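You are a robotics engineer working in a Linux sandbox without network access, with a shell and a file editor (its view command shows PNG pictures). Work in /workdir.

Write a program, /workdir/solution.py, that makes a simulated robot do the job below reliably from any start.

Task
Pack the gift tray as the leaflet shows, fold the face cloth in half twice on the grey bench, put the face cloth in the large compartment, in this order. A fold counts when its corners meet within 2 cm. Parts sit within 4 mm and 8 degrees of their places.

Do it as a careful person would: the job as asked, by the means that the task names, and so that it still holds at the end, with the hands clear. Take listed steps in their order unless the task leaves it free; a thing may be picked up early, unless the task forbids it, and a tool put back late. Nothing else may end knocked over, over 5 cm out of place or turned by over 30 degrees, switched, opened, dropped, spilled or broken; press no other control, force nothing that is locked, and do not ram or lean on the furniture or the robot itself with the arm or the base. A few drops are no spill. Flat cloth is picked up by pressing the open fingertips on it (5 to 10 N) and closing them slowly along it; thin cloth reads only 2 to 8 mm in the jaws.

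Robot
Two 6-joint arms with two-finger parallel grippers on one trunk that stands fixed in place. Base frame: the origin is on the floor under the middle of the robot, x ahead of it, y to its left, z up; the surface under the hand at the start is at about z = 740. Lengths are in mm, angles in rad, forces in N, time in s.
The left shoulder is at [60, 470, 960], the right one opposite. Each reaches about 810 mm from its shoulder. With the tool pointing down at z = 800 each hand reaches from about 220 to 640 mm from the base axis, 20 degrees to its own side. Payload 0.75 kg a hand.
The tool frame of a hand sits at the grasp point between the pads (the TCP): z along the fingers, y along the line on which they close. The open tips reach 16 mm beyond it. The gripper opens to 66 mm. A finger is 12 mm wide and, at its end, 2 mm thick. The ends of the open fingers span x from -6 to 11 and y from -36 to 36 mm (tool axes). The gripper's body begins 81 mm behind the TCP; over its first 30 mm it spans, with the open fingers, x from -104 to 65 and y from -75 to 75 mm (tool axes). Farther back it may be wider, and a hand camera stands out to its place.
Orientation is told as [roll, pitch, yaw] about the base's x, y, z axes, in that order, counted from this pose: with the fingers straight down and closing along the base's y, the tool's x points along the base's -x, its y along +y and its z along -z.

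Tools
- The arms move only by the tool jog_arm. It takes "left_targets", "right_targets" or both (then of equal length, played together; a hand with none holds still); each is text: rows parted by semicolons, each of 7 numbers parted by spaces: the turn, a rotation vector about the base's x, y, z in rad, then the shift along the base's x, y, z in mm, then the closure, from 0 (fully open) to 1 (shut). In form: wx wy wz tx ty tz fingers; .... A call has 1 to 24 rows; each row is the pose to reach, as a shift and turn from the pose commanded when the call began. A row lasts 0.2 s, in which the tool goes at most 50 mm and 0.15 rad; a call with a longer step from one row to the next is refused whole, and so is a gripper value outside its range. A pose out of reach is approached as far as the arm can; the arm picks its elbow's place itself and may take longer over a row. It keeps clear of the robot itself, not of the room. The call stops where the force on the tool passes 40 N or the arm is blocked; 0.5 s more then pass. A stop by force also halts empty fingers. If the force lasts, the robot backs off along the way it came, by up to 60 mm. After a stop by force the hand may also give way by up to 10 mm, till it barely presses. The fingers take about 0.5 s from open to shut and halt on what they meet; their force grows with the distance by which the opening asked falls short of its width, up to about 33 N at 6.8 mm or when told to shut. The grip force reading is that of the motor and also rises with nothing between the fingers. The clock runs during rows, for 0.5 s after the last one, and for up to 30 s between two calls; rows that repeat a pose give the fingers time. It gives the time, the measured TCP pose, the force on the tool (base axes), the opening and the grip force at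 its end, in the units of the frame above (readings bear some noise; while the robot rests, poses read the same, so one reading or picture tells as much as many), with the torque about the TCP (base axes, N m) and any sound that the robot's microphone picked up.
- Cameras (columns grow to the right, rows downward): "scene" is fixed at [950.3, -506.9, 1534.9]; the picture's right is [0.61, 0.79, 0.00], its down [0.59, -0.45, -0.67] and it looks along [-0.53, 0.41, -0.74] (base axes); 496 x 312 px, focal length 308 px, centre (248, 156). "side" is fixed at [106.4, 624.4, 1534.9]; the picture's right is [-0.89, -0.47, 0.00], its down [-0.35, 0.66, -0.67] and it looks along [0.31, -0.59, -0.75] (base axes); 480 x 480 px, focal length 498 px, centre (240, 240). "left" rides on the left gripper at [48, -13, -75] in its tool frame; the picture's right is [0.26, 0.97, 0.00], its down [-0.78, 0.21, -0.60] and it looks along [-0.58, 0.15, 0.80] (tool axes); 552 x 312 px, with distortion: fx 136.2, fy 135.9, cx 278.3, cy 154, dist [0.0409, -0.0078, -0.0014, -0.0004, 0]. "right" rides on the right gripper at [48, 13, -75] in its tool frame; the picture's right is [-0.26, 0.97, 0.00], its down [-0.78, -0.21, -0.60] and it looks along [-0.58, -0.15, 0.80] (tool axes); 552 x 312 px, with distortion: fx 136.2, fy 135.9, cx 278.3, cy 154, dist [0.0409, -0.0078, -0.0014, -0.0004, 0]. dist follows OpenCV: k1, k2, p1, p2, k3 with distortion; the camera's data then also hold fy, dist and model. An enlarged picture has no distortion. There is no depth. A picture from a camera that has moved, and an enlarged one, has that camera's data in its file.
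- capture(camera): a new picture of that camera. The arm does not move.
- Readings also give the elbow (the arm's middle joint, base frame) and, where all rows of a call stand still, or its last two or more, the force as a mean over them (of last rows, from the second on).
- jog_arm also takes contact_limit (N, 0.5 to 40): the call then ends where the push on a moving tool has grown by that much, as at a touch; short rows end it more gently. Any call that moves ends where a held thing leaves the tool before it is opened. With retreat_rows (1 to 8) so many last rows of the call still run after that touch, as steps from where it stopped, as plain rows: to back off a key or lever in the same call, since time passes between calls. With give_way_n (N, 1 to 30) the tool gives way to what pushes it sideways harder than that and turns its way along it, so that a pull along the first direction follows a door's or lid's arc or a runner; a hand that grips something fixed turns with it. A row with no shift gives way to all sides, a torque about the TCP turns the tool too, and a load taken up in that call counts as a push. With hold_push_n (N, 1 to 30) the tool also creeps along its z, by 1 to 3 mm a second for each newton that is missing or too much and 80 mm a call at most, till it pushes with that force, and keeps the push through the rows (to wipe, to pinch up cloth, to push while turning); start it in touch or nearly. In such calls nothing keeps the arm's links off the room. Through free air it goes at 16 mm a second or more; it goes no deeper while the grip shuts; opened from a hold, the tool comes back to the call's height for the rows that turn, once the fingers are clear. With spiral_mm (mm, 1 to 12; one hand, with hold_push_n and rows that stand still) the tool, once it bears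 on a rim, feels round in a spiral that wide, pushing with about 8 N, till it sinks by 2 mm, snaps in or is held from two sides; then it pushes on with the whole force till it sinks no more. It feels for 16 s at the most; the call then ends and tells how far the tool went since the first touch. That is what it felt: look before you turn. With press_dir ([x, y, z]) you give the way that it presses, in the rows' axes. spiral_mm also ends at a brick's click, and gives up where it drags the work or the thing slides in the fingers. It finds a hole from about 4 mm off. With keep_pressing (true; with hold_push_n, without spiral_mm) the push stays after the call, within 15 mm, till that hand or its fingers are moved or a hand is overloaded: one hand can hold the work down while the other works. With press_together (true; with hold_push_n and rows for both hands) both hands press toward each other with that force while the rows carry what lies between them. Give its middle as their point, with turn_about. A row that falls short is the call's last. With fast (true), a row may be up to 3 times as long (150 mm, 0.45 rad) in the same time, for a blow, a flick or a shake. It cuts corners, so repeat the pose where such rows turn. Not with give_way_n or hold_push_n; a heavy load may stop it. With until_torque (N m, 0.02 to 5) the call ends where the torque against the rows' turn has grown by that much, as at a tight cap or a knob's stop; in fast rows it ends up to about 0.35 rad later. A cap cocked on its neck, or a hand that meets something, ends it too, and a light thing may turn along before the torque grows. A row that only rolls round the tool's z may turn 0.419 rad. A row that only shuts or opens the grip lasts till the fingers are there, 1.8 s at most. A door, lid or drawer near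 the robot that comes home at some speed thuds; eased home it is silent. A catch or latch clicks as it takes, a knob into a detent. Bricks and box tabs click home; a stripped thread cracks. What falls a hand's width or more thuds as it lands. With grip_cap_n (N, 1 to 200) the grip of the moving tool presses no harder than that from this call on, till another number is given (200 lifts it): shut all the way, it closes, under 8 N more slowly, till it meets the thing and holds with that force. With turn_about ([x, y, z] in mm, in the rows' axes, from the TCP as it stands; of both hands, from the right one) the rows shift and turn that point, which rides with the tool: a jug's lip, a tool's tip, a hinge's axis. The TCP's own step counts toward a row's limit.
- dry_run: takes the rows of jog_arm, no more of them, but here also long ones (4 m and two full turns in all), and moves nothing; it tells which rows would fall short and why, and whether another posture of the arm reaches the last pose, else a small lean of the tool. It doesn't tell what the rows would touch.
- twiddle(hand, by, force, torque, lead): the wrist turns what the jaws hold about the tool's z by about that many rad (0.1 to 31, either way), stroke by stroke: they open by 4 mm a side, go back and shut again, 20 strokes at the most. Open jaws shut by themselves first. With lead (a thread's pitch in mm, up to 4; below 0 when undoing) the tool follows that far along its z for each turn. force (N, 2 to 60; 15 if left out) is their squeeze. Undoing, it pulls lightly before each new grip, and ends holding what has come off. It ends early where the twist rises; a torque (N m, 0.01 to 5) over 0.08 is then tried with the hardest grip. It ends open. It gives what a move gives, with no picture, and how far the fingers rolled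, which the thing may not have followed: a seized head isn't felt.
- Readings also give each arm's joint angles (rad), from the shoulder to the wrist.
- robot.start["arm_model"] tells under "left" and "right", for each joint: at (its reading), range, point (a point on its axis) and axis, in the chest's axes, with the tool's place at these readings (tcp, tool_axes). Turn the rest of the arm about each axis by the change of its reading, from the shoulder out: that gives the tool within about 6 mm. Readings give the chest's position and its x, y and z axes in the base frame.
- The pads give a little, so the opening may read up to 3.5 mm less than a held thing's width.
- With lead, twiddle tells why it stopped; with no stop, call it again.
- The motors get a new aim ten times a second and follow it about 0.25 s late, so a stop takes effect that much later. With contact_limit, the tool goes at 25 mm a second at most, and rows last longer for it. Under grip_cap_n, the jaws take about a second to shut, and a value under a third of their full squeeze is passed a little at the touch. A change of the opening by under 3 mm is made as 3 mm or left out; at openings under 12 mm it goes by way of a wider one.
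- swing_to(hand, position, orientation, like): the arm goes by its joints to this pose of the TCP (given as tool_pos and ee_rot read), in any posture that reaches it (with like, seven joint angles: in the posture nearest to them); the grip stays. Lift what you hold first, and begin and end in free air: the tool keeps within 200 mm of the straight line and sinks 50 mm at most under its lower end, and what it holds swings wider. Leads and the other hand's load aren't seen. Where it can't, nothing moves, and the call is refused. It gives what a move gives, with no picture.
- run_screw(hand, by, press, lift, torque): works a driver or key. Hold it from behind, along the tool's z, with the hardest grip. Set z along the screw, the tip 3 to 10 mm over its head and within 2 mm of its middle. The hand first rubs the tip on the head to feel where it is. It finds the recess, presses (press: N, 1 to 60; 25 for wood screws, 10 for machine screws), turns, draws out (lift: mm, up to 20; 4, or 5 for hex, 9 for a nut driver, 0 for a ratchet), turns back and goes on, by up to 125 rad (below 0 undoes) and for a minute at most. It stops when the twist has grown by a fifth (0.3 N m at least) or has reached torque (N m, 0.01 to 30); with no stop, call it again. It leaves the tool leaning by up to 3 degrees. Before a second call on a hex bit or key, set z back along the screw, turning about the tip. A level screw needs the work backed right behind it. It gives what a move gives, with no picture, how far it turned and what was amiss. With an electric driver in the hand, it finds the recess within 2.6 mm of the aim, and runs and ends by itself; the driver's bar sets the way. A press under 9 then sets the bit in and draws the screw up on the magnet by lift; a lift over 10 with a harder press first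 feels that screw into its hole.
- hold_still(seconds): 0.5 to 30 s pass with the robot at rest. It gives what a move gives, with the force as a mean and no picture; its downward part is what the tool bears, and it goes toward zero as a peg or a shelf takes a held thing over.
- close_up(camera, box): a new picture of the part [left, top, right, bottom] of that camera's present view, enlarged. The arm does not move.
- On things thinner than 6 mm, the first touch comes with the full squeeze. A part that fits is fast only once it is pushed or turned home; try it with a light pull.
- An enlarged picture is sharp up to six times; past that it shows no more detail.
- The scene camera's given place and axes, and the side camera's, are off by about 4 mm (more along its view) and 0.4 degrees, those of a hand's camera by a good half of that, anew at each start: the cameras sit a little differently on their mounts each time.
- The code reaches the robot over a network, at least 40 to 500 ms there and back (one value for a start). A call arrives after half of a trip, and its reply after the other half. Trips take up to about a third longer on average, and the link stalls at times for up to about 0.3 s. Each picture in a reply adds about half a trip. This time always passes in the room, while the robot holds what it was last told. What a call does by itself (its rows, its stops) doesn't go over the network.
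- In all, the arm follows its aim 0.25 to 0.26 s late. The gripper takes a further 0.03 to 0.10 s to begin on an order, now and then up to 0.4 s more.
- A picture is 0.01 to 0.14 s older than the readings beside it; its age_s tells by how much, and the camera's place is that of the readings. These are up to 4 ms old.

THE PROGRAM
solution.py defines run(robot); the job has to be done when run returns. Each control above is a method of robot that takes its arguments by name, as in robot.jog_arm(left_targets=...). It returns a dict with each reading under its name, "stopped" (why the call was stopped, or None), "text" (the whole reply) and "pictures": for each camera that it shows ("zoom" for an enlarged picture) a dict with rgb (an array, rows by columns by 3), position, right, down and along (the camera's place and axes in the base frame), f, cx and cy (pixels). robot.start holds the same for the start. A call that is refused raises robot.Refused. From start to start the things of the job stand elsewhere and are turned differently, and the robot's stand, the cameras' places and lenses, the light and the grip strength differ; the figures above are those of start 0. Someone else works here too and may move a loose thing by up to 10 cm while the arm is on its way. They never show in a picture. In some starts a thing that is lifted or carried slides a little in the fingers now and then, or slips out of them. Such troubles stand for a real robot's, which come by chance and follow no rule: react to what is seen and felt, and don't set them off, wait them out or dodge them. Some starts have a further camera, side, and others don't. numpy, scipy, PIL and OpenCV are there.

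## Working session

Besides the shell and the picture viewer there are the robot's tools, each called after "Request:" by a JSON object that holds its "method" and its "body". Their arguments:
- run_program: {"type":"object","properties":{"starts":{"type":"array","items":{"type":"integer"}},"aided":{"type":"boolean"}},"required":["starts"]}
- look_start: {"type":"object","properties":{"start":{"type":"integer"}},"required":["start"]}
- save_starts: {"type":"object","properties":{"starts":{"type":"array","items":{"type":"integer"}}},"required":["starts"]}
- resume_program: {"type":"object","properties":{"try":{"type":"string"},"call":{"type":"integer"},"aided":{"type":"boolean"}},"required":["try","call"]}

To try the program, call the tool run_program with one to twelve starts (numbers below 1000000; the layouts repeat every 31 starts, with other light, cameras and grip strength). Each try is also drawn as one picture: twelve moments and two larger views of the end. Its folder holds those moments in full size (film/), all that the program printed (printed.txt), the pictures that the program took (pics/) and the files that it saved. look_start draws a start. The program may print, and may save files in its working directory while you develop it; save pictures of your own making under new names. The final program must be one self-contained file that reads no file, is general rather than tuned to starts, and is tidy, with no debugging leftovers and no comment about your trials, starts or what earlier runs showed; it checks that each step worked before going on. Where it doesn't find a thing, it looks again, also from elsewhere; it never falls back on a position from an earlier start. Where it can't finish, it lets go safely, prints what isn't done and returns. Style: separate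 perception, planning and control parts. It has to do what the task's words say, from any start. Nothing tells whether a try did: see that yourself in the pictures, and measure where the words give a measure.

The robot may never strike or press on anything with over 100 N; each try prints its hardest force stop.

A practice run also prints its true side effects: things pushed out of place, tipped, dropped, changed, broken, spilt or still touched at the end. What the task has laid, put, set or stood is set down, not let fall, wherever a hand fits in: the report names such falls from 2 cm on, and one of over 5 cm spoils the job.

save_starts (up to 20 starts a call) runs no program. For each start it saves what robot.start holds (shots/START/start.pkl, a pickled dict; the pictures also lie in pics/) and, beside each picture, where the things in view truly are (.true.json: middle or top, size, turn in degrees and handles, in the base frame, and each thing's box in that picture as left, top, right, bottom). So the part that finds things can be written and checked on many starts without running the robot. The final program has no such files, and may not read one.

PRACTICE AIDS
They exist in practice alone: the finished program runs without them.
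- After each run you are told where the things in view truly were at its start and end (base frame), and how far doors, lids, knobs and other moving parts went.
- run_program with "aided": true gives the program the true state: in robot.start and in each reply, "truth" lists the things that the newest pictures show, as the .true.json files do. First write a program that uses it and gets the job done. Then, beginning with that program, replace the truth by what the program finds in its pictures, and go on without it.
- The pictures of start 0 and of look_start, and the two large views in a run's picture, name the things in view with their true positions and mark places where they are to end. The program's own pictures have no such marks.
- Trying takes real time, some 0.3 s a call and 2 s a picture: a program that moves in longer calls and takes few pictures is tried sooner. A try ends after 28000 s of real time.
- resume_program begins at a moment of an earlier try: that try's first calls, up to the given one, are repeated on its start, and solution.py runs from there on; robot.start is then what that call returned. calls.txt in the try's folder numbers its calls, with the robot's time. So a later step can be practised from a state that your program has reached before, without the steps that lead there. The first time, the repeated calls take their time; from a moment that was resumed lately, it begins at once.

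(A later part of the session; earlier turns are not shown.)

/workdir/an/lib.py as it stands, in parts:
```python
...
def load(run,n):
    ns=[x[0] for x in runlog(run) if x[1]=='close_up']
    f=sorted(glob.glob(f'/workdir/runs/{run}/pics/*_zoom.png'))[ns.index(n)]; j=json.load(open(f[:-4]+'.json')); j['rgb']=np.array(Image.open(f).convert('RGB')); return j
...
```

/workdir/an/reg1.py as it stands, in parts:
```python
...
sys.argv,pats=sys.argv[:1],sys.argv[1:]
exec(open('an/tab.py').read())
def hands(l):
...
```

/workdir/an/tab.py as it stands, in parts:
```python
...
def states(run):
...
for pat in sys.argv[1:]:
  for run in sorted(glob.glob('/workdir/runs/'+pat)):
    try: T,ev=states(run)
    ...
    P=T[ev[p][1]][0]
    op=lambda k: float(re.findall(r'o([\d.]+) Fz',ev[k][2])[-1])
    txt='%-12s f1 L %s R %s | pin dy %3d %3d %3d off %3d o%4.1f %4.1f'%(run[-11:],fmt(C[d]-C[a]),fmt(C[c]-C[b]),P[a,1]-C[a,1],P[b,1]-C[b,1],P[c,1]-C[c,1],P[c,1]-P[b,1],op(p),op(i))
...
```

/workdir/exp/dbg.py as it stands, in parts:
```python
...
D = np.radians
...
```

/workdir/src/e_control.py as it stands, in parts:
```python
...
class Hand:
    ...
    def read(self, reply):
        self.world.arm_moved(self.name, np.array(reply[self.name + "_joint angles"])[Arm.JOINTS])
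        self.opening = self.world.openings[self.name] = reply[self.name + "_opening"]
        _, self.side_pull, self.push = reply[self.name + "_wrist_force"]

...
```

```bash
cd /workdir; python3 an/reg1.py '06[346]*'; python3 - <<'E'
import pickle,numpy as np
R=pickle.load(open('/workdir/tmp/reg1.pkl','rb'))
R=[r for r in R if abs(r['L']).max()<30 and abs(r['R']).max()<32]
Y=np.array([[*r['L'],*r['R'],(r['L'][1]+r['R'][1])/2] for r in R]); print(len(R),Y.mean(0).round(1),Y.std(0).round(1))
X=dict(taut=[r['taut'] for r in R],span=[r['span'] for r in R],ol=[r['ol'] for r in R],orr=[r['orr'] for r in R],d=[r['ol']-r['orr'] for r in R],ang=[r['ang'] for r in R],dp=[r['dp'] for r in R],dz=[r['hz'][0]-r['hz'][1] for r in R],hy=[r['hl'][1]+r['hr'][1] for r in R])
for k,v in X.items(): print(k,np.std(v).round(1),[round(np.corrcoef(v,Y[:,j])[0,1],2) for j in range(5)])
print(np.corrcoef(Y.T).round(2))
E
```

```text
run 063_start219 L [-13  16] R [11 22] ol  4.1 orr  3.4 taut 243.0 span 237.2 ang -3.9 dp 10.4 hz [18 17] hl [-23 -11] hr [-18  27] n  6.0
run 063_start220 L [-6  4] R [4 9] ol  2.5 orr  4.0 taut 254.0 span 249.1 ang  0.2 dp 10.2 hz [16 16] hl [-22  -4] hr [-15  23] n  6.0
run 063_start221 L [-9 -4] R [-2  3] ol  2.3 orr  2.9 taut 245.1 span 243.1 ang -4.2 dp  7.5 hz [16 16] hl [-18 -12] hr [-9 20] n  6.0
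run 063_start223 L [-11   4] R [7 6] ol  2.6 orr  3.0 taut 245.1 span 241.0 ang -1.9 dp  6.7 hz [17 17] hl [-24  -1] hr [-13  33] n  6.0
run 063_start224 L [-9  9] R [ 8 13] ol  3.2 orr  3.8 taut 234.5 span 228.8 ang -1.0 dp 11.6 hz [17 17] hl [-21 -17] hr [-10  29] n  6.0
run 063_start228 L [-3  7] R [ 8 14] ol  2.9 orr  3.2 taut 252.0 span 246.9 ang  1.2 dp  5.8 hz [17 16] hl [-19   0] hr [-11  28] n  6.0
run 063_start232 L [-11  10] R [14 16] ol  4.2 orr  4.5 taut 237.1 span 232.9 ang -0.0 dp 10.2 hz [17 16] hl [-21 -17] hr [-15  26] n  6.0
run 063_start237 L [-5  6] R [ 7 15] ol  2.7 orr  3.5 taut 240.0 span 234.8 ang  3.9 dp  7.3 hz [17 17] hl [-17 -11] hr [-14  31] n  6.0
run 063_start250 L [-11  11] R [ 8 16] ol  3.4 orr  2.7 taut 237.7 span 232.3 ang -2.9 dp 13.2 hz [17 18] hl [-23 -14] hr [-18  29] n  6.0
run 063_start259 L [-5  5] R [14 16] ol  3.2 orr  3.6 taut 247.9 span 241.6 ang  4.7 dp 11.6 hz [18 17] hl [-22  -7] hr [-9 28] n 12.0
run 063_start263 L [-4  9] R [ 5 10] ol  4.2 orr  3.2 taut 233.0 span 229.5 ang -2.1 dp  6.4 hz [17 18] hl [-20 -19] hr [-16  26] n  6.0
run 063_start586 L [-9  7] R [ 7 10] ol  3.5 orr  5.5 taut 243.2 span 237.4 ang  1.7 dp  8.1 hz [17 17] hl [-22 -15] hr [-8 24] n  6.0
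run 064_start281 L [-10  13] R [ 4 18] ol  4.0 orr  3.0 taut 238.3 span 231.9 ang -2.7 dp 14.0 hz [17 18] hl [-24 -15] hr [-17  29] n  6.0
run 064_start282 L [-2  2] R [5 5] ol  2.8 orr  3.8 taut 254.0 span 250.3 ang  0.4 dp  8.3 hz [16 17] hl [-19  -5] hr [-13  21] n  6.0
run 064_start283 L [-4 -2] R [3 4] ol  2.4 orr  4.0 taut 254.6 span 249.8 ang  2.3 dp  0.0 hz [17 17] hl [-17 -11] hr [-11  15] n  6.0
run 064_start285 L [ 3 -1] R [9 0] ol  2.7 orr  3.9 taut 237.0 span 230.8 ang  1.3 dp 14.0 hz [16 17] hl [-19  -9] hr [-12  34] n  6.0
run 064_start286 L [-4  5] R [ 2 10] ol  3.3 orr  3.6 taut 241.0 span 235.7 ang -2.5 dp 12.3 hz [18 18] hl [-20 -14] hr [-10  23] n  6.0
run 064_start290 L [-8 11] R [ 9 20] ol  2.6 orr  3.2 taut 236.5 span 231.2 ang  3.3 dp  6.8 hz [17 17] hl [-23 -13] hr [-9 34] n  6.0
run 064_start294 L [-6 11] R [ 9 11] ol  4.2 orr  2.9 taut 233.0 span 229.8 ang -2.3 dp  6.8 hz [16 17] hl [-19 -17] hr [-18  27] n  6.0
run 064_start299 L [-8  8] R [4 7] ol  3.3 orr  3.0 taut 241.0 span 236.4 ang -2.9 dp  9.0 hz [18 16] hl [-22  -8] hr [-17  28] n  6.0
run 064_start312 L [-11  10] R [ 6 17] ol  3.0 orr  3.0 taut 236.0 span 230.5 ang  2.1 dp  6.2 hz [16 17] hl [-24 -15] hr [-16  30] n  6.0
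run 064_start313 L [3 0] R [11  1] ol  2.8 orr  3.8 taut 239.1 span 235.5 ang  4.2 dp  6.1 hz [16 16] hl [-17 -13] hr [-12  28] n  6.0
run 064_start316 L [-2 -1] R [9 7] ol  2.4 orr  3.2 taut 248.3 span 243.8 ang -1.2 dp  7.9 hz [15 17] hl [-19   0] hr [-13  33] n  9.0
run 064_start321 L [-5  5] R [7 8] ol  2.7 orr  4.8 taut 246.8 span 241.8 ang  0.4 dp  9.3 hz [17 17] hl [-20  -3] hr [-12  29] n  6.0
run 066_start343 L [-13  10] R [ 3 15] ol  3.7 orr  2.9 taut 239.6 span 228.0 ang -0.8 dp  8.1 hz [16 13] hl [-24 -18] hr [-15  32] n  6.0
run 066_start344 L [2 1] R [13  6] ol  3.0 orr  3.6 taut 246.2 span 237.2 ang  7.1 dp  9.5 hz [16 15] hl [-20 -12] hr [-12  26] n  6.0
run 066_start345 L [-5 -3] R [-1  4] ol  3.6 orr  3.1 taut 250.1 span 237.3 ang -1.9 dp  0.4 hz [17 17] hl [-15 -16] hr [-11  21] n  6.0
run 066_start347 L [-5  2] R [10  6] ol  2.6 orr  3.3 taut 254.0 span 244.3 ang  2.7 dp 11.2 hz [17 16] hl [-21   1] hr [-11  31] n  6.0
run 066_start348 L [-2  2] R [7 8] ol  4.2 orr  3.0 taut 248.3 span 239.6 ang -4.0 dp  8.4 hz [16 15] hl [-20 -11] hr [-9 25] n  6.0
run 066_start356 L [-3 10] R [ 9 14] ol  4.2 orr  2.9 taut 240.0 span 232.6 ang -3.1 dp 12.0 hz [15 15] hl [-23 -17] hr [-15  26] n  6.0
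run 066_start361 L [1 1] R [4 6] ol  4.0 orr  3.2 taut 254.0 span 244.7 ang -1.7 dp 10.5 hz [14 15] hl [-20  -6] hr [-14  26] n  6.0
run 066_start374 L [-9 12] R [11 14] ol  3.1 orr  2.8 taut 237.3 span 226.6 ang -0.4 dp 10.8 hz [16 16] hl [-23 -16] hr [-14  32] n  6.0
run 066_start375 L [-2  7] R [14 17] ol  3.8 orr  4.0 taut 229.5 span 216.3 ang  6.2 dp  7.7 hz [17 16] hl [-18 -23] hr [-11  38] n  6.0
run 066_start376 L [-4 -5] R [-1  6] ol  2.5 orr  4.5 taut 229.8 span 214.6 ang  5.2 dp  6.9 hz [17 17] hl [-17 -28] hr [-9 33] n  6.0
run 066_start379 L [-15   7] R [3 9] ol  4.0 orr  4.0 taut 241.9 span 234.6 ang -4.0 dp 10.9 hz [16 14] hl [-25 -15] hr [-9 24] n  6.0
35 [-5.8  5.4  6.8 10.3  7.9] [4.5 5.2 4.2 5.4 5.1]
taut 7.1 [np.float64(0.24), np.float64(-0.42), np.float64(-0.13), np.float64(-0.39), np.float64(-0.42)]
span 8.1 [np.float64(0.18), np.float64(-0.31), np.float64(-0.09), np.float64(-0.36), np.float64(-0.35)]
ol 0.6 [np.float64(-0.22), np.float64(0.54), np.float64(0.15), np.float64(0.42), np.float64(0.49)]
orr 0.6 [np.float64(0.11), np.float64(-0.21), np.float64(0.09), np.float64(-0.18), np.float64(-0.2)]
d 1.0 [np.float64(-0.22), np.float64(0.5), np.float64(0.04), np.float64(0.39), np.float64(0.46)]
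ang 3.1 [np.float64(0.44), np.float64(-0.26), np.float64(0.4), np.float64(-0.03), np.float64(-0.15)]
dp 3.1 [np.float64(-0.09), np.float64(0.38), np.float64(0.31), np.float64(0.27), np.float64(0.33)]
dz 1.1 [np.float64(-0.33), np.float64(0.2), np.float64(-0.0), np.float64(0.22), np.float64(0.22)]
hy 7.7 [np.float64(0.16), np.float64(-0.04), np.float64(0.37), np.float64(-0.05), np.float64(-0.05)]
[[ 1.   -0.6   0.18 -0.55 -0.59]
 [-0.6   1.    0.38  0.87  0.96]
 [ 0.18  0.38  1.    0.37  0.39]
 [-0.55  0.87  0.37  1.    0.97]
 [-0.59  0.96  0.39  0.97  1.  ]]
```

```bash
cd /workdir; python3 - <<'E'
import pickle,numpy as np,itertools
R=pickle.load(open('/workdir/tmp/reg1.pkl','rb'))
R=[r for r in R if abs(r['L']).max()<30 and abs(r['R']).max()<32]
Y=np.array([[*r['L'],*r['R'],(r['L'][1]+r['R'][1])/2] for r in R])
X=dict(taut=[r['taut'] for r in R],ol=[r['ol'] for r in R],orr=[r['orr'] for r in R],ang=[r['ang'] for r in R],dp=[r['dp'] for r in R],dz=[r['hz'][0]-r['hz'][1] for r in R],slack=[float('066' in r['run'] or r['run'].startswith('66')) for r in R],olc=[min(r['ol'],3.3) for r in R])
for j,name in ((4,'y'),(0,'Lx'),(2,'Rx')):
  out=[]
  for n in (0,1,2,3,4):
    for ks in itertools.combinations(X,n):
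        A=np.c_[np.ones(len(R)),*[np.array(X[k])-np.mean(X[k]) for k in ks]] if ks else np.ones((len(R),1)); H=A@np.linalg.pinv(A); res=(Y[:,j]-H@Y[:,j])/(1-np.diag(H))
        out.append((np.sqrt((res**2).mean()).round(2),ks,(np.linalg.pinv(A)@Y[:,j]).round(2)))
  print(name,out[0]); [print('  ',o) for o in sorted(out,key=lambda o:o[0])[:6]]
  print('  ',[o for o in out if o[1] in(('taut',),('taut','ol'),('ang',),('taut','olc'))])
print({k:np.mean(v).round(2) for k,v in X.items()})
E
```

```text
y (np.float64(5.26), (), array([7.87]))
   (np.float64(4.31), ('taut', 'orr', 'slack', 'olc'), array([ 7.87, -0.18, -1.4 , -3.18,  7.51]))
   (np.float64(4.36), ('taut', 'dz', 'slack', 'olc'), array([ 7.87, -0.21,  1.13, -3.69,  6.81]))
   (np.float64(4.37), ('taut', 'slack', 'olc'), array([ 7.87, -0.18, -2.99,  7.8 ]))
   (np.float64(4.37), ('taut', 'ol', 'dz', 'slack'), array([ 7.87, -0.22,  3.59,  1.33, -4.03]))
   (np.float64(4.39), ('orr', 'slack', 'olc'), array([ 7.87, -1.34, -3.47,  8.82]))
   (np.float64(4.41), ('slack', 'olc'), array([ 7.87, -3.29,  9.08]))
   [(np.float64(4.92), ('taut',), array([ 7.87, -0.3 ])), (np.float64(5.39), ('ang',), array([ 7.87, -0.24])), (np.float64(4.66), ('taut', 'ol'), array([ 7.87, -0.22,  3.27])), (np.float64(4.55), ('taut', 'olc'), array([ 7.87, -0.2 ,  6.66]))]
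Lx (np.float64(4.62), (), array([-5.84]))
   (np.float64(3.88), ('taut', 'ol', 'ang', 'dz'), array([-5.84,  0.25,  1.8 ,  0.84, -1.79]))
   (np.float64(3.88), ('taut', 'ang', 'dz', 'slack'), array([-5.84,  0.2 ,  0.64, -1.85,  2.27]))
   (np.float64(3.92), ('taut', 'ang', 'dz'), array([-5.84,  0.2 ,  0.67, -1.51]))
   (np.float64(3.92), ('taut', 'ang', 'dz', 'olc'), array([-5.84,  0.24,  0.76, -1.76,  2.35]))
   (np.float64(4.01), ('taut', 'orr', 'ang', 'dz'), array([-5.84,  0.2 , -0.79,  0.74, -1.51]))
   (np.float64(4.01), ('taut', 'ang', 'dp', 'dz'), array([-5.84,  0.21,  0.7 ,  0.13, -1.54]))
   [(np.float64(4.58), ('taut',), array([-5.84,  0.15])), (np.float64(4.26), ('ang',), array([-5.84,  0.64])), (np.float64(4.71), ('taut', 'ol'), array([-5.84,  0.12, -1.16])), (np.float64(4.66), ('taut', 'olc'), array([-5.84,  0.11, -2.32]))]
Rx (np.float64(4.3), (), array([6.85]))
   (np.float64(3.61), ('ol', 'ang', 'dp'), array([6.85, 2.28, 0.84, 0.48]))
   (np.float64(3.62), ('ol', 'ang', 'dp', 'slack'), array([ 6.85,  2.92,  0.93,  0.47, -2.12]))
   (np.float64(3.67), ('ol', 'orr', 'ang', 'dp'), array([ 6.85,  2.31, -0.93,  0.93,  0.49]))
   (np.float64(3.68), ('ol', 'ang', 'dp', 'dz'), array([ 6.85,  2.46,  0.86,  0.49, -0.4 ]))
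   (np.float64(3.73), ('ol', 'ang', 'dp', 'olc'), array([ 6.85,  3.29,  0.87,  0.51, -2.03]))
   (np.float64(3.75), ('ang', 'dp', 'olc'), array([6.85, 0.75, 0.47, 3.22]))
   [(np.float64(4.42), ('taut',), array([ 6.85, -0.08])), (np.float64(4.13), ('ang',), array([6.85, 0.54])), (np.float64(4.56), ('taut', 'ol'), array([ 6.85, -0.06,  0.82])), (np.float64(4.6), ('taut', 'olc'), array([ 6.85, -0.05,  1.91]))]
{'taut': np.float64(242.54), 'ol': np.float64(3.25), 'orr': np.float64(3.51), 'ang': np.float64(0.1), 'dp': np.float64(8.75), 'dz': np.float64(0.11), 'slack': np.float64(0.31), 'olc': np.float64(2.99)}
```

```bash
cd /workdir; cat > an/stow.py <<'E'
import sys,glob,re,numpy as np
sys.argv,pats=sys.argv[:1],sys.argv[1:]
exec(open('an/tab.py').read())
rows=[]
for pat in pats:
  for run in sorted(glob.glob('/workdir/runs/'+pat)):
    try: T,ev=states(run)
    except Exception: continue
    tags=[e[0] for e in ev]
    if 'scooped' not in tags or 'STATE1' not in tags: continue
    i=tags.index('scooped')
    if tags[i+1:i+6]!=['stow']*3+['free','STATE2']: continue
    s1=max(k for k in range(i) if tags[k]=='STATE1'); s2=max(k for k in range(i) if tags[k]=='STATE2')
    C=T[ev[s1][1]][0]
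    L=np.argsort(C[:,1]); r=L[:2][np.argsort(C[L[:2],2])]; l=L[2:][np.argsort(C[L[2:],2])]; a,d,b,c=l[0],l[1],r[0],r[1]
    row=[]
    for k in (s2,i-1,i,i+1,i+2,i+3,i+4):
        E=T[ev[k][1]][0]; row.append([*(E[d]-E[a])[:2],*(E[c]-E[b])[:2],*((E[c]+E[b]-E[a]-E[d])[:2]/2)])
    row=np.array(row); rows.append(row)
    print(run[-12:],' '.join('%3d'%(r[1]+r[3]) for r in row),'| e_y',' '.join('%3d'%r[5] for r in row),'| e_x',' '.join('%3d'%r[4] for r in row), re.findall(r'o([\d.]+) Fz',ev[i][2])[-1], re.findall(r'o([\d.]+) Fz',ev[i+3][2])[-1])
rows=np.array(rows); D=rows-rows[:,:1]
print('Lx Ly Cx Cy ex ey; STATE2 under scooped gate over in free'); print(np.median(D,0).round(1)); print(D.std(0).round(1)); print(rows[:,0].mean(0).round(1),rows[:,0].std(0).round(1))
E
python3 an/stow.py '054*' '057*' '058*' '059*' '06[0-4]*'
```

```text
/054_start32  15  14  16  17  13  17  19 | e_y  -6  -6  -6  -7  -4  -7  -7 | e_x  -8  -8  -9  -9  -8  -8  -7 9.6 8.6
/054_start34   9  10  15  11   9  13  12 | e_y   7   8   5   3   5   2   3 | e_x   0   0   0  -2  -1   0   0 8.2 7.8
/054_start35  10  10  10  10   9  13  15 | e_y  -6  -6  -6  -6  -5  -7  -8 | e_x   1   1   1   2   2   1   1 8.8 8.5
/054_start36   5   5   9   9   6  13  13 | e_y  -9  -9 -11 -11 -13 -16 -16 | e_x   0   0   0   3   3   4   4 9.2 9.0
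/054_start38   9   9   9   7   9  13  14 | e_y  -8  -8  -8  -7  -6  -9 -10 | e_x   3   3   3   4   3   4   4 12.6 10.2
/054_start42  11  11  11  10   9  15  16 | e_y   0   0   0  -1   0  -4  -5 | e_x  -1  -1  -2  -2  -2  -1   0 9.7 8.6
/054_start47  16  15  14  14  11  14  14 | e_y -10  -9 -10 -12 -14 -18 -18 | e_x  -8  -8  -8  -4  -4  -3  -3 8.7 8.7
/054_start49   7   7   8   5   2   9  11 | e_y -11 -11 -14 -18 -16 -20 -20 | e_x -12 -11 -10  -5  -8  -7  -6 8.3 8.0
/054_start50  13  14  13  12  11  15  17 | e_y  -1  -1  -1  -2  -1  -5  -6 | e_x   0   0   0   0   0   0   1 8.4 8.1
/054_start51  16  16  16  12  10  16  22 | e_y  -9  -9  -9  -9  -6 -10 -12 | e_x  -4  -4  -4  -2  -1   0   1 11.8 9.8
/054_start61  -2  -2  -1  -5  -3   3   4 | e_y   4   4   4   4   2   0   1 | e_x   0  -1  -1  -3  -1   0   0 8.4 8.1
/057_start41   9   9  13  11  10  16  16 | e_y  13  13  12  12  13  10  10 | e_x  -4  -4  -5  -7  -5  -3  -3 9.4 9.0
/057_start43   9   9   8   9   8  13  15 | e_y   1   1   2   2   3   0   0 | e_x   5   5   5   4   5   4   5 8.4 8.4
/057_start45  13  13  13  13  12  18  18 | e_y  -4  -4  -4  -3  -3  -6  -6 | e_x   5   5   5   5   5   5   5 8.8 8.4
/057_start46  10   9  11  12  10  15  17 | e_y   7   6   6   6   6   2   1 | e_x   1   1   1  -1   0   1   2 8.8 8.6
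/057_start52  15  16  18  10  10  16  17 | e_y   5   5   5   4   5   1   0 | e_x   5   5   4   1   3   4   4 8.7 8.4
/057_start53   8   9  10  10   9  14  16 | e_y  10   9   8   7   6   5   5 | e_x   3   3   3   0   2   2   2 8.3 8.3
/057_start68   8   8   8   8   8  11  15 | e_y   2   2   2   2   3   0  -2 | e_x   0   0  -1  -2  -1  -1   0 8.4 8.4
/058_start55   8   8  10  10   8  15  17 | e_y   8   8   7   7   6   1   1 | e_x   2   2   2   1   1   2   3 8.8 8.6
/058_start56   5   5   7   7   7  13  15 | e_y   0   0  -1   0   0  -3  -4 | e_x   6   6   5   4   5   5   6 9.3 8.7
/058_start57  -5  -6  -4  -4  -8 -13 -12 | e_y   0  -1  -3  -4  -6  -8 -10 | e_x   2   2   3   3   2   3   4 9.6 9.0
/058_start58   8   8  10   9   9  13  14 | e_y   5   5   4   4   5   2   2 | e_x   4   4   4   3   3   5   5 8.8 8.4
/058_start60   5   5   6   7   8  13  15 | e_y   3   3   3   1   3   0   0 | e_x   0   0   0  -1   0   1   1 9.8 9.8
/058_start62   0   0   2   1  -5   1   3 | e_y   4   4   2   2   2  -2  -3 | e_x   5   5   4   4   5   6   7 8.9 8.6
/058_start63   9   9  11  13  10  17  19 | e_y   1   1   0   0   2  -3  -4 | e_x   0   0   0   0   0   1   2 8.9 8.5
/058_start69   2   2   4   5   6   9  12 | e_y   1   1   0   0   3  -1  -2 | e_x   4   4   3   3   3   4   5 9.4 9.4
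/058_start71  10  10  13   6  -2   7   7 | e_y   8   8   2  -9   7   2   3 | e_x -55 -55 -57 -56 -57 -52 -52 8.6 8.3
060_start100   7   7  10   6   5   8   8 | e_y   3   3   3   3   1  -2  -1 | e_x   1   2   1   0   2   3   2 9.5 9.1
060_start102  -2  -2   0   2   2   4   7 | e_y   7   7   5   6   4   2   2 | e_x   4   4   2   2   4   6   6 8.7 8.7
060_start111  10  10  11  11  11  17  17 | e_y  13  13  12  11  10   8   8 | e_x   0   0   0  -2   0   2   2 9.5 8.6
060_start113   4   4   4   6  -1   0   6 | e_y  13  13  13  13  11  11   9 | e_x  -1  -1  -2  -5  -3  -4  -2 9.7 9.4
060_start116   7   7   7   7   9  11  14 | e_y   2   2   2   1   1  -1  -2 | e_x  -2  -2  -1  -2   0   0   1 8.6 8.3
060_start118  16  16  17  14  15  16  16 | e_y   1   1   0   1   0  -4  -5 | e_x   5   5   3   3   4   5   6 8.5 8.3
060_start119  10   9   9   8   6  13  13 | e_y  12  11  10   9   8   7   7 | e_x   0   0  -2  -5   0   0   1 9.1 8.7
060_start493   9  10  11  10   8  13  13 | e_y   7   8   7   8   7   4   5 | e_x   2   2   1   0   1   2   2 9.0 8.7
/060_start93   7   8  11  12  11  14  14 | e_y  11  12  11  10   8   7   6 | e_x   2   2   2   1   3   6   6 9.8 9.5
/060_start97   2   1   3   1   0   7   7 | e_y   9   9   8   7   7   4   4 | e_x   0   0  -1  -3  -1   0   0 8.2 7.9
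/060_start99   5   7   7   4   3   9   9 | e_y   8   8   7   7   6   5   5 | e_x  -2  -2  -4  -6  -3  -2  -1 8.6 8.4
063_start219  11  11  13  14  10  18  19 | e_y   3   3   3   5   3   4   3 | e_x   7   7   7   5   7   9   9 8.6 8.4
063_start220  16  16  18  19  15  18  18 | e_y  22  22  20  19  20  19  19 | e_x -16 -16 -17 -17 -14 -13 -13 9.5 9.3
063_start221  13  12  13   9   5  13  14 | e_y   6   7   6   4   5   2   2 | e_x   2   2   0  -1   2   2   2 8.8 8.6
063_start223  10  11   5  13  11  17  17 | e_y  23  23  16  18  17  14  14 | e_x  -9  -9 -10 -11  -7  -4  -4 9.3 9.0
063_start224  15  15  16  18  16  22  24 | e_y  11  11   9   8  13   9   9 | e_x -16 -16 -17 -17 -15 -15 -14 9.3 9.0
063_start228  11  11  15  19  15  20  19 | e_y  14  14  11  10  12  14  13 | e_x -16 -16 -17 -17 -15 -15 -15 9.4 8.3
063_start232  15  13  14  18  15  18  17 | e_y  10  10  10  11  11   9   9 | e_x  -4  -4  -5  -5  -3  -3  -2 9.3 9.0
063_start237  29  29  29  31  29  29  29 | e_y  -3  -3  -4  -5  -3  -7  -7 | e_x  -8  -8  -9  -8  -9  -8  -8 9.4 9.0
063_start250  15  14  14  15  12  17  21 | e_y   4   5   4   5   2   1   0 | e_x   9   8   8   7   8   7   8 8.7 8.4
063_start259  11  11  12  14  12  18  19 | e_y  15  15  14  16  17  17  16 | e_x -16 -16 -17 -16 -13 -12 -12 8.8 8.5
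063_start263  12  12  18  18  13  23  23 | e_y  16  16  13  13  12  13  13 | e_x -11 -10 -12 -13 -10 -10 -10 9.6 9.1
063_start586  15  15  17  18  12  14  13 | e_y  18  18  17  18  18  14  14 | e_x   1   1   0  -1   1   4   4 11.0 10.3
064_start281  10   9  10  12   9  20  21 | e_y   2   1   1   5   1   3   2 | e_x  11  12  10   9  10  10  10 8.6 8.2
064_start282  17  16  17  18  16  19  19 | e_y  -1  -1  -2  -4   0  -4  -4 | e_x -10 -10 -10 -10 -10  -8  -8 10.8 8.6
064_start283  18  17  18  16  16  17  18 | e_y   0   0   0  -1  -2  -6  -7 | e_x   4   4   4   4   5   6   5 8.6 8.2
064_start285  14  14  17  18  15  18  19 | e_y   5   5   3   2   4   2   2 | e_x -15 -15 -16 -16 -16 -14 -14 9.1 8.5
064_start286  15  15  20  22  16  18  18 | e_y   8   8   5   4   6   1   2 | e_x  -4  -4  -4  -6  -5  -5  -5 9.0 8.4
064_start290  14  14  18  18  16  20  20 | e_y  -1  -1  -4  -5  -7 -10 -10 | e_x  -3  -3  -4  -3  -1   0   0 9.0 8.3
064_start294  14  14  16  19  16  21  20 | e_y  -1  -1  -3  -3  -2  -3  -4 | e_x  -2  -2  -3  -2  -2  -1  -1 9.5 8.6
064_start299  14  14  14  17  18  19  21 | e_y   5   5   4   3   4   1   1 | e_x   0   0  -1  -1   0   0   1 8.7 8.7
064_start312  16  17  17  19  15  20  20 | e_y -19 -19 -18 -17 -19 -21 -21 | e_x   6   6   7  10   6   6   7 9.6 9.3
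064_start313  21  21  23  21  21  20  20 | e_y   2   2   0  -2   3  -1  -1 | e_x -19 -19 -19 -19 -18 -16 -16 9.0 8.8
064_start316  17  17  17  21  20  21  22 | e_y  -3  -3  -4  -6  -2  -5  -5 | e_x -16 -16 -16 -15 -15 -15 -15 9.2 8.8
064_start321  16  16  18  19  15  19  20 | e_y  -6  -6  -6  -6  -4  -7  -8 | e_x   2   2   2   2   1   2   3 8.8 8.5
Lx Ly Cx Cy ex ey; STATE2 under scooped gate over in free
[[ 0.   0.   0.   0.   0.   0. ]
 [ 0.   0.   0.   0.   0.   0. ]
 [ 0.   0.   0.   1.5 -0.5 -1. ]
 [ 0.  -1.  -2.   2.  -1.  -1.2]
 [ 0.   1.  -1.  -1.5  0.  -0.8]
 [ 0.   1.5 -3.   2.   1.  -3.5]
 [ 0.   2.  -4.   4.   1.5 -4. ]]
[[0.  0.  0.  0.  0.  0. ]
 [0.2 0.5 0.3 0.5 0.2 0.3]
 [0.6 0.7 1.1 1.7 0.7 1.4]
 [1.6 1.1 2.6 2.5 1.9 2.7]
 [0.9 1.5 1.9 2.7 1.4 2. ]
 [1.2 2.5 2.1 2.6 1.7 2.3]
 [1.2 2.5 2.2 2.6 1.6 2.3]]
[-5.1  2.   1.6  8.6 -2.6  3.8] [3.9 6.9 6.7 7.  9.8 8.2]
```

```bash
cd /workdir; sed -i "s/t=re.findall(r'  taut (\[\\\\d.\]+) \\\\\[(.\*)\\\\\]',o)\[-1\]/t=(re.findall(r'  taut ([\\\\d.]+) \\\\[(.*)\\\\]',o) or [('208','0')])[-1]/" an/reg1.py; grep -n "taut (" an/reg1.py; python3 an/reg1.py '057*' '058*' '059*' '06[0-2]*' | cut -c1-75; python3 - <<'E'
import pickle,numpy as np
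R=pickle.load(open('/workdir/tmp/reg1.pkl','rb'))
for rs in (('057',),('058',),('059','060','061','062')):
  Y=np.array([[*r['L'],*r['R'],(r['L'][1]+r['R'][1])/2,r['R'][1]-r['L'][1]] for r in R if any(x+'_' in r['run'] or r['run'].startswith(x[1:]+'_') for x in rs)]); print(rs,len(Y),np.median(Y,0).round(1),Y.std(0).round(1),(1.48*np.median(abs(Y-np.median(Y,0)),0)).round(1))
E
diff <(sed -n '/def lay_lower_half/,/def fold_twice/p' runs/062_start157/solution.py) <(sed -n '/def lay_lower_half/,/def fold_twice/p' src/g_folding.py)
```

```text
24:    o=open(run+'/out.txt').read(); o=o[:o.index('STATE1')]; t=(re.findall(r'  taut ([\d.]+) \[(.*)\]',o) or [('208','0')])[-1]
run /057_start31 L [-5  1] R [ 3 11] ol  3.8 orr  4.8 taut 208.0 span 208.6
run /057_start33 L [-3  5] R [ 5 13] ol  2.6 orr  3.0 taut 208.0 span 208.8
run /057_start39 L [-7  1] R [ 3 11] ol  2.7 orr  3.9 taut 208.0 span 209.8
run /057_start41 L [ 4 -9] R [-3  6] ol  3.2 orr  3.2 taut 208.0 span 208.8
run /057_start43 L [-9  3] R [ 5 14] ol  2.7 orr  3.8 taut 208.0 span 208.9
run /057_start44 L [0 3] R [ 8 17] ol  2.7 orr  2.7 taut 208.0 span 209.6 a
run /057_start45 L [-3  4] R [ 3 11] ol  2.4 orr  4.9 taut 208.0 span 208.6
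run /057_start46 L [-6  5] R [ 7 13] ol  4.0 orr  4.4 taut 208.0 span 207.9
run /057_start48 L [ 2 -7] R [-1 17] ol  2.5 orr  2.7 taut 208.0 span 208.9
run /057_start52 L [-6 -7] R [-8  5] ol  2.3 orr  2.7 taut 208.0 span 209.6
run /057_start53 L [ 1 -6] R [-8 11] ol  2.7 orr  4.1 taut 208.0 span 206.6
run /057_start68 L [-3  1] R [ 0 14] ol  2.5 orr  3.1 taut 208.0 span 209.2
run /058_start55 L [-10   4] R [ 3 13] ol  3.7 orr  3.3 taut 208.0 span 208
run /058_start56 L [-12   1] R [ 4 13] ol  4.0 orr  3.4 taut 208.0 span 209
run /058_start57 L [-10  -3] R [ 3 16] ol  4.5 orr  3.2 taut 208.0 span 209
run /058_start58 L [-7  3] R [ 2 13] ol  2.8 orr  3.5 taut 208.0 span 207.5
run /058_start60 L [-13   3] R [ 2 15] ol  2.7 orr  3.1 taut 208.0 span 210
run /058_start62 L [-8 -1] R [ 8 20] ol  2.6 orr  4.6 taut 208.0 span 207.6
run /058_start63 L [-8  3] R [-2 23] ol  2.6 orr  5.2 taut 208.0 span 206.6
run /058_start69 L [-9 -1] R [ 2 13] ol  3.9 orr  3.5 taut 208.0 span 206.6
run /058_start71 L [-14  19] R [-10  35] ol  2.7 orr  4.1 taut 208.0 span 2
run 059_start183 L [  6 -26] R [ 3 18] ol  3.7 orr  3.4 taut 208.0 span 209
run 059_start214 L [-13   3] R [ -8 -16] ol  3.8 orr  2.8 taut 208.0 span 2
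run 059_start338 L [ -5 -11] R [-8 11] ol  2.3 orr  3.0 taut 208.0 span 210
run 059_start462 L [ -6 -14] R [-8  6] ol  2.7 orr  2.7 taut 208.0 span 209
run 060_start100 L [  2 -13] R [-7  4] ol  3.5 orr  3.2 taut 208.0 span 208
run 060_start102 L [-6 -7] R [-1 13] ol  3.0 orr  3.4 taut 208.0 span 210.6
run 060_start110 L [-9  5] R [ 9 13] ol  3.7 orr  3.7 taut 208.0 span 209.0
run 060_start111 L [-6 -1] R [-2  8] ol  2.7 orr  3.2 taut 208.0 span 206.5
run 060_start113 L [-4  0] R [ 4 13] ol  3.7 orr  3.1 taut 208.0 span 207.1
run 060_start116 L [-7  0] R [ 0 10] ol  3.2 orr  4.0 taut 208.0 span 208.2
run 060_start118 L [-4  3] R [3 9] ol  3.1 orr  3.1 taut 208.0 span 207.8 a
run 060_start119 L [-8 -2] R [-3  8] ol  3.0 orr  3.4 taut 208.0 span 208.8
run 060_start493 L [ 1 -6] R [1 8] ol  4.0 orr  3.1 taut 208.0 span 207.7 a
run /060_start93 L [-8  1] R [ 8 12] ol  3.0 orr  5.2 taut 208.0 span 206.7
run /060_start97 L [ -4 -13] R [-10   4] ol  2.3 orr  2.6 taut 208.0 span 2
run /060_start99 L [-5 -7] R [-3  7] ol  2.2 orr  3.0 taut 208.0 span 207.8
run 062_start157 L [-11   6] R [10 12] ol  3.6 orr  3.1 taut 208.0 span 232
run 062_start158 L [-3  3] R [11  6] ol  3.6 orr  3.6 taut 208.0 span 232.2
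run 062_start162 L [-2  5] R [ 9 10] ol  2.7 orr  3.6 taut 208.0 span 228.5
run 062_start175 L [-8  7] R [ 7 14] ol  2.7 orr  2.7 taut 208.0 span 220.0
run 062_start184 L [-11  -4] R [ 2 22] ol  2.2 orr  3.3 taut 208.0 span 232
run 062_start193 L [-8  7] R [ 7 15] ol  3.1 orr  2.8 taut 208.0 span 231.1
run 062_start206 L [-6  5] R [9 9] ol  3.9 orr  3.9 taut 208.0 span 219.4 a
run 062_start555 L [-7  8] R [ 7 12] ol  2.6 orr  3.1 taut 208.0 span 232.5
('057',) 12 [-3.4  1.2  2.8 12.2  6.7 11.7] [3.8 5.  5.2 3.5 3.7 4.5] [4.5 4.4 5.1 2.4 3.2 3.8]
('058',) 9 [-9.9  2.8  2.3 15.   8.6 14.1] [2.2 6.2 4.7 6.9 6.2 4.4] [3.  3.1 1.5 3.1 2.6 5.8]
('059', '060', '061', '062') 24 [-5.7 -0.   2.4  9.8  4.7 10. ] [ 4.1  8.3  6.5  6.8  5.2 11. ] [3.2 8.4 7.8 4.5 6.4 7. ]
1c1
<     def lay_lower_half(self):
---
>     def lay_lower_half(self, span):
6,15c6,11
<         wanted = [Corner(self.site + [0, side * CLOTH / 2], yaw) for side, yaw in ((-1, np.pi / 2), (1, np.pi))]
<         ends = np.array([corner.place for corner in wanted])
<         aim = ends + self.DRAWN_ALONG
<         if not self.spread(ends, self.SPAN - 28, (-15, 130, 0.1)):
<             return None
<         for attempt in range(3):
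<             span, ahead = self.SPAN + 8 + 4 * attempt, 15 * attempt
<             if not (self.spread(aim, span, (0, 220, 0.2), (-20, 325, 0.2), (-55 - ahead, 305, 0.2))
<                     and self.spread(aim, span, (-15 - ahead, 250, 0.2), (83, 190, 0.2), (150, 120, 0.2))
<                     and self.spread(ends, span, (110, 120, 0.25), (66, 90, 0.42))):
---
>         ends = self.hem_ends(self.site)
>         wanted, aim = [Corner(ends[0], np.pi / 2), Corner(ends[1], np.pi)], ends + self.DRAWN_ALONG
>         for ahead in (0, 15, 30):
>             if not (self.spread(aim, span - 4, (0, 220, 0.2), (-20, 325, 0.2), (-55 - ahead, 305, 0.2))
>                     and self.spread(aim, span - 4, (-15 - ahead, 250, 0.2), (83, 190, 0.2), (150, 120, 0.2))
>                     and self.spread(ends, span - 4, (110, 120, 0.25), (66, 90, 0.42))):
22c18
<     def fold_once(self):
---
>     def fold_once(self, span):
28c24
<         lower = self.lay_lower_half()
---
>         lower = self.lay_lower_half(span)
35,36c31,32
<         if not (self.spread(ends(), self.SPAN + 4, (150, 100, 0.2), (100, 100, 0.2), (70, 80, 0.2), step=20)
<                 and self.spread(ends(), self.SPAN, (self.HEM + 12, 45, 0.1), step=12)):
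---
>         if not (self.spread(ends(), span, (150, 100, 0.2), (100, 100, 0.2), (70, 80, 0.2), step=20)
>                 and self.spread(ends(), span, (self.HEM + 12, 45, 0.1), step=12)):
39c35
<         if not self.spread(ends(), self.SPAN, (self.HEM, 17, 0.0), step=12):
---
>         if not self.spread(ends(), span - self.SLACK, (self.HEM, 17, 0.0), step=12):
```

```bash
cd /workdir; ls -t exp | head; cat exp/g4.py; echo ----; cat exp/g5.py; echo ----; cat exp/ck.py; echo; tail -30 runs/062_start157/solution.py | cut -c1-200; grep -h "taut\|TAUT\|pull" runs/062*/out.txt | head -30; cat tools/mkc.sh; ls -la runs/*/ck_packed.pkl | wc -l
```

```text
g6.py
g5.py
g4.py
dbg.py
g3.py
g2.py
p3.py
g1.py
p4.py
spy2.py
LIMIT[:]=[200,480]
TILT=[0.25]
def hem_pose(arm, ends, side, span, back, height, lean):
    line = unit(ends[1] - ends[0]); backward = angle_of(line) + np.pi / 2
    place = (ends[0] + ends[1] + side * span * line) / 2 + back * heading(backward)
    return reachable(arm, make_pose(place, BENCH + height, backward, -TILT[0] * side * line - lean * heading(backward)))
BASE=((150,100,.2),(100,100,.2),(70,80,.2)); HIGH=((150,120,.2),(110,125,.2),(70,100,.2))
VARS=[(208,.25,BASE),(220,.25,BASE),(232,.25,BASE)]
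@staged
def run(cell,stage):
    f=Folder(cell); L,R=cell.left,cell.right; b=cell.motion.robot
    cell.calibrate_cameras(); cell.survey_tray()
    if int(b.start['pictures']['scene']['position'][0]*10)%3==0: VARS.pop()
    def fo():
        f.log('HEM'); lower=f.lay_lower_half()
        if lower is None: return False
        ends=lambda: f.BIAS+[c.place for c in lower]
        for k,(span,tilt,st) in enumerate(VARS):
            if k: f.spread(ends(),VARS[k-1][0],(28,45,.1),(70,85,.2),(110,115,.2),step=20)
            TILT[0]=tilt
            if not(f.spread(ends(),span+4*(span<210),*st,step=20) and f.spread(ends(),span,(28,45,.1),step=12)): return True
            lower=[f.corner_near(h,c,30,26) or c for h,c in zip(f.hands,lower)]
            if not f.spread(ends(),span,(16,17,0),step=12): return True
            f.log('VAR%d'%k); print('  Fy',b.last['left_wrist_force'],b.last['right_wrist_force'])
            b.zoom('scene',(*(ends().mean(axis=0)-[30,0]),750),165,'V%d'%k)
        f.release(*f.hands); f.centre=ends().mean(axis=0)-[68,0]; f.folds=1
        b.zoom('scene',(*(ends().mean(axis=0)-[30,0]),750),165,'V5')
        f.look_over(); f.log('STATE1'); return True
    f.fold_once=fo
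    f.first_fold()
----
LIMIT[:]=[260,620]
@staged
def run(cell,stage):
    f=Folder(cell); L,R=cell.left,cell.right
    try:
        cell.calibrate_cameras(); cell.survey_tray(); f.run(); print('ALL DONE')
    except Trouble as t: print('TROUBLE',t)
    cell.withdraw(); f.log('END')
----

# ---- checkpoints
def ck_dump(cell,stage):
    b=cell.motion.robot; w=cell.world; r=cell.motion.call('hold_still',seconds=0.5)
    names=[k for k in w.belief.blocks if not isinstance(k,Thing)]; idx=np.concatenate([w.belief.blocks[k] for k in names+[cell.tray]])
    s={k:v for k,v in b.start.items() if k not in('text','truth')}; s['pictures']={k:{a:(c.shape if a=='rgb' else c) for a,c in p.items()} for k,p in s['pictures'].items()}
    d=dict(t=r['t'],j=list(r['right_joint angles']),stage=stage,start=s,names=names,mean=w.belief.mean[idx],spread=w.belief.spread[np.ix_(idx,idx)],tray=cell.tray.base,
        contents=[(t.shape.name,p) for t,p in cell.tray.contents.items()],hands={n:(h.lead,h.gap,h.pressing) for n,h in cell.motion.hands.items()},n=b.n)
    pickle.dump(d,open('ck_%s.pkl'%stage,'wb')); print('CHECKPOINT',stage,'own call',b.n,'t',r['t']); sys.stdout.flush()
def ck_load(robot):
    import base64,zlib
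    now=robot.start; all_=pickle.loads(zlib.decompress(base64.b64decode(CKS)))
    d=min(all_,key=lambda d:abs(d['t']-now.get('t',0))+100*norm(np.array(d['j'])-now['right_joint angles']) if 't' in now else 0)
    b=Spy(robot); s=d['start']
    for p in s['pictures'].values(): p['rgb']=np.zeros(p['rgb'],np.uint8)
    b.start=s; cell=Cell(b); w=cell.world
    for h in cell.motion.hands.values(): h.read(now); h.lead,h.gap,h.pressing=d['hands'][h.name]
    w.belief=Belief()
    for k in d['names']+[cell.tray]: w.belief.fade(k,0,np.zeros(6))
    w.belief.mean,w.belief.spread=d['mean'],d['spread']; cell.tray.base=d['tray']
    shapes={x.name:x for x in(DISH,RACK,SOAP,LIGHT)}
    for n,p in d['contents']: cell.tray.contents[Thing(shapes[n])]=p
    print('RESUMED',d['run'],d['stage'],d['t'],now.get('t'))
    return b,cell,d['stage']
def _cor(s,tag=''):
    b=s.motion.robot; l=b.last; c=[x for x in b.truth or [] if x['name']=='face cloth']; txt=''
    if c:
        C=np.array(c[0]['own_corners']); txt='%s %s %s'%(C.astype(int).tolist(),c[0]['lies_open'],c[0]['top_z'])
        d=norm(C[:,None,:2]-C[:,:2])
        if d.max()<90: o=np.argsort(C[:,2]); txt='%s rel %s %s %s SPREAD %.0f'%(C[o[0]].astype(int).tolist(),(C[o[1:]]-C[o[0]]).astype(int).tolist(),c[0]['lies_open'],c[0]['top_z'],d.max())
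    print('%-8s n%d t%.0f'%(tag,b.n,b.t),txt,*['| %s %s o%.1f Fz%.0f'%(h.name[0],h.pose.round(1)[:3],h.opening,l[h.name+'_wrist_force'][2]) for h in s.hands[::-1] if h.pose[2]<1000 or h.opening<30]); sys.stdout.flush()
Folder.log=_cor
def shot(cell,name,P,r=170):
    b=cell.motion.robot; b.zoom('side' if 'side' in b.start['pictures'] else 'scene',P,r,name)
_outline=Folder.outline
def _spy_outline(s,hand,centre,radius,layers=1):
    keep=[]; look=s.eyes.look
    s.eyes.look=lambda *a,**k:(keep.append(look(*a,**k)),keep[-1])[1]
    try: o=_outline(s,hand,centre,radius,layers)
    finally: del s.eyes.look
    v=keep[0]; cam=s.world.camera(v); n=s.motion.robot.n
    pickle.dump((v.rgb.round().clip(0,255).astype(np.uint8),cam,v.focal,v.centre,v.truth),open('v%03d_%s.pkl'%(n,hand.name),'wb'))
    plan=Plan(centre-radius,centre+radius,radius/150); z=BENCH+LAYER*(layers+.5)/2
    im=np.nan_to_num(plan.drawn(v,cam,v.rgb,z)); im=np.ascontiguousarray((255*(im/255).clip(0,1)**.7).astype(np.uint8)[:300,:300])
    for p,cl in zip(o.points,o.clear): im[tuple(((p-plan.low)/plan.cell).round().astype(int)[::-1].clip(0,299))]=(255,255,0) if cl else (255,0,0)
    for c in [x for x in v.truth or [] if x['name']=='face cloth']:
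        for k,p in enumerate(c['own_corners']): cv2.circle(im,tuple(int(a) for a in (p[:2]-plan.low)/plan.cell),3,(255,0,0) if k>1 else (0,255,0),1)
    raw=cv2.resize((255*(v.rgb/255).clip(0,1)**.7).astype(np.uint8),(531,300))
    Image.fromarray(np.hstack([im.transpose(1,0,2)[::-1,::-1],raw])).save('o%03d_%s.jpg'%(n,hand.name),quality=90)
    return o
Folder.outline=_spy_outline
def staged(f):
    def run(robot):
        sys.stdout=open('out.txt','w')
        if robot.start.get('t',0)>1 or 'arm_model' not in robot.start: b,cell,stage=ck_load(robot)
        else: b=Spy(robot); cell=Cell(b); stage=None
        try: f(cell,stage)
        except Exception:
            import traceback; traceback.print_exc(file=sys.stdout)
        pickle.dump(FITS,open('fits.pkl','wb')); b.done()
    return run

LIMIT[:]=[200,480]
TILT=[0.25]
def hem_pose(arm, ends, side, span, back, height, lean):
    line = unit(ends[1] - ends[0]); backward = angle_of(line) + np.pi / 2
    place = (ends[0] + ends[1] + side * span * line) / 2 + back * heading(backward)
    return reachable(arm, make_pose(place, BENCH + height, backward, -TILT[0] * side * line - lean * heading(backward)))
BASE=((150,100,.2),(100,100,.2),(70,80,.2)); HIGH=((150,120,.2),(110,125,.2),(70,100,.2))
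VARS=[(208,.25,BASE),(220,.25,BASE),(232,.25,BASE)]
@staged
def run(cell,stage):
    f=Folder(cell); L,R=cell.left,cell.right; b=cell.motion.robot
    cell.calibrate_cameras(); cell.survey_tray()
    if int(b.start['pictures']['scene']['position'][0]*10)%3==0: VARS.pop()
    def fo():
        f.log('HEM'); lower=f.lay_lower_half()
        if lower is None: return False
        ends=lambda: f.BIAS+[c.place for c in lower]
        for k,(span,tilt,st) in enumerate(VARS):
            if k: f.spread(ends(),VARS[k-1][0],(28,45,.1),(70,85,.2),(110,115,.2),step=20)
            TILT[0]=tilt
            if not(f.spread(ends(),span+4*(span<210),*st,step=20) and f.spread(ends(),span,(28,45,.1),step=12)): return True
            lower=[f.corner_near(h,c,30,26) or c for h,c in zip(f.hands,lower)]
            if not f.spread(ends(),span,(16,17,0),step=12): return True
            f.log('VAR%d'%k); print('  Fy',b.last['left_wrist_force'],b.last['right_wrist_force'])
            b.zoom('scene',(*(ends().mean(axis=0)-[30,0]),750),165,'V%d'%k)
        f.release(*f.hands); f.centre=ends().mean(axis=0)-[68,0]; f.folds=1
        b.zoom('scene',(*(ends().mean(axis=0)-[30,0]),750),165,'V5')
        f.look_over(); f.log('STATE1'); return True
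    f.fold_once=fo
    f.first_fold()
#!/bin/sh
cd /workdir
python3 - <<'PY'
import glob,pickle,zlib,base64,os
out=[]
for f in sorted(glob.glob('runs/*/ck_*.pkl'))[-12:]:
    d=pickle.load(open(f,'rb')); d['run']=f.split('/')[1]; out.append(d)
open('tmp/_cks.py','w').write('\nCKS=%r\n'%base64.b64encode(zlib.compress(pickle.dumps(out[::-1]))).decode())
PY
cat src/*.py exp/dbg.py exp/spy2.py tmp/_cks.py exp/ck.py "$@" > solution.py; python3 -m py_compile solution.py
66
```

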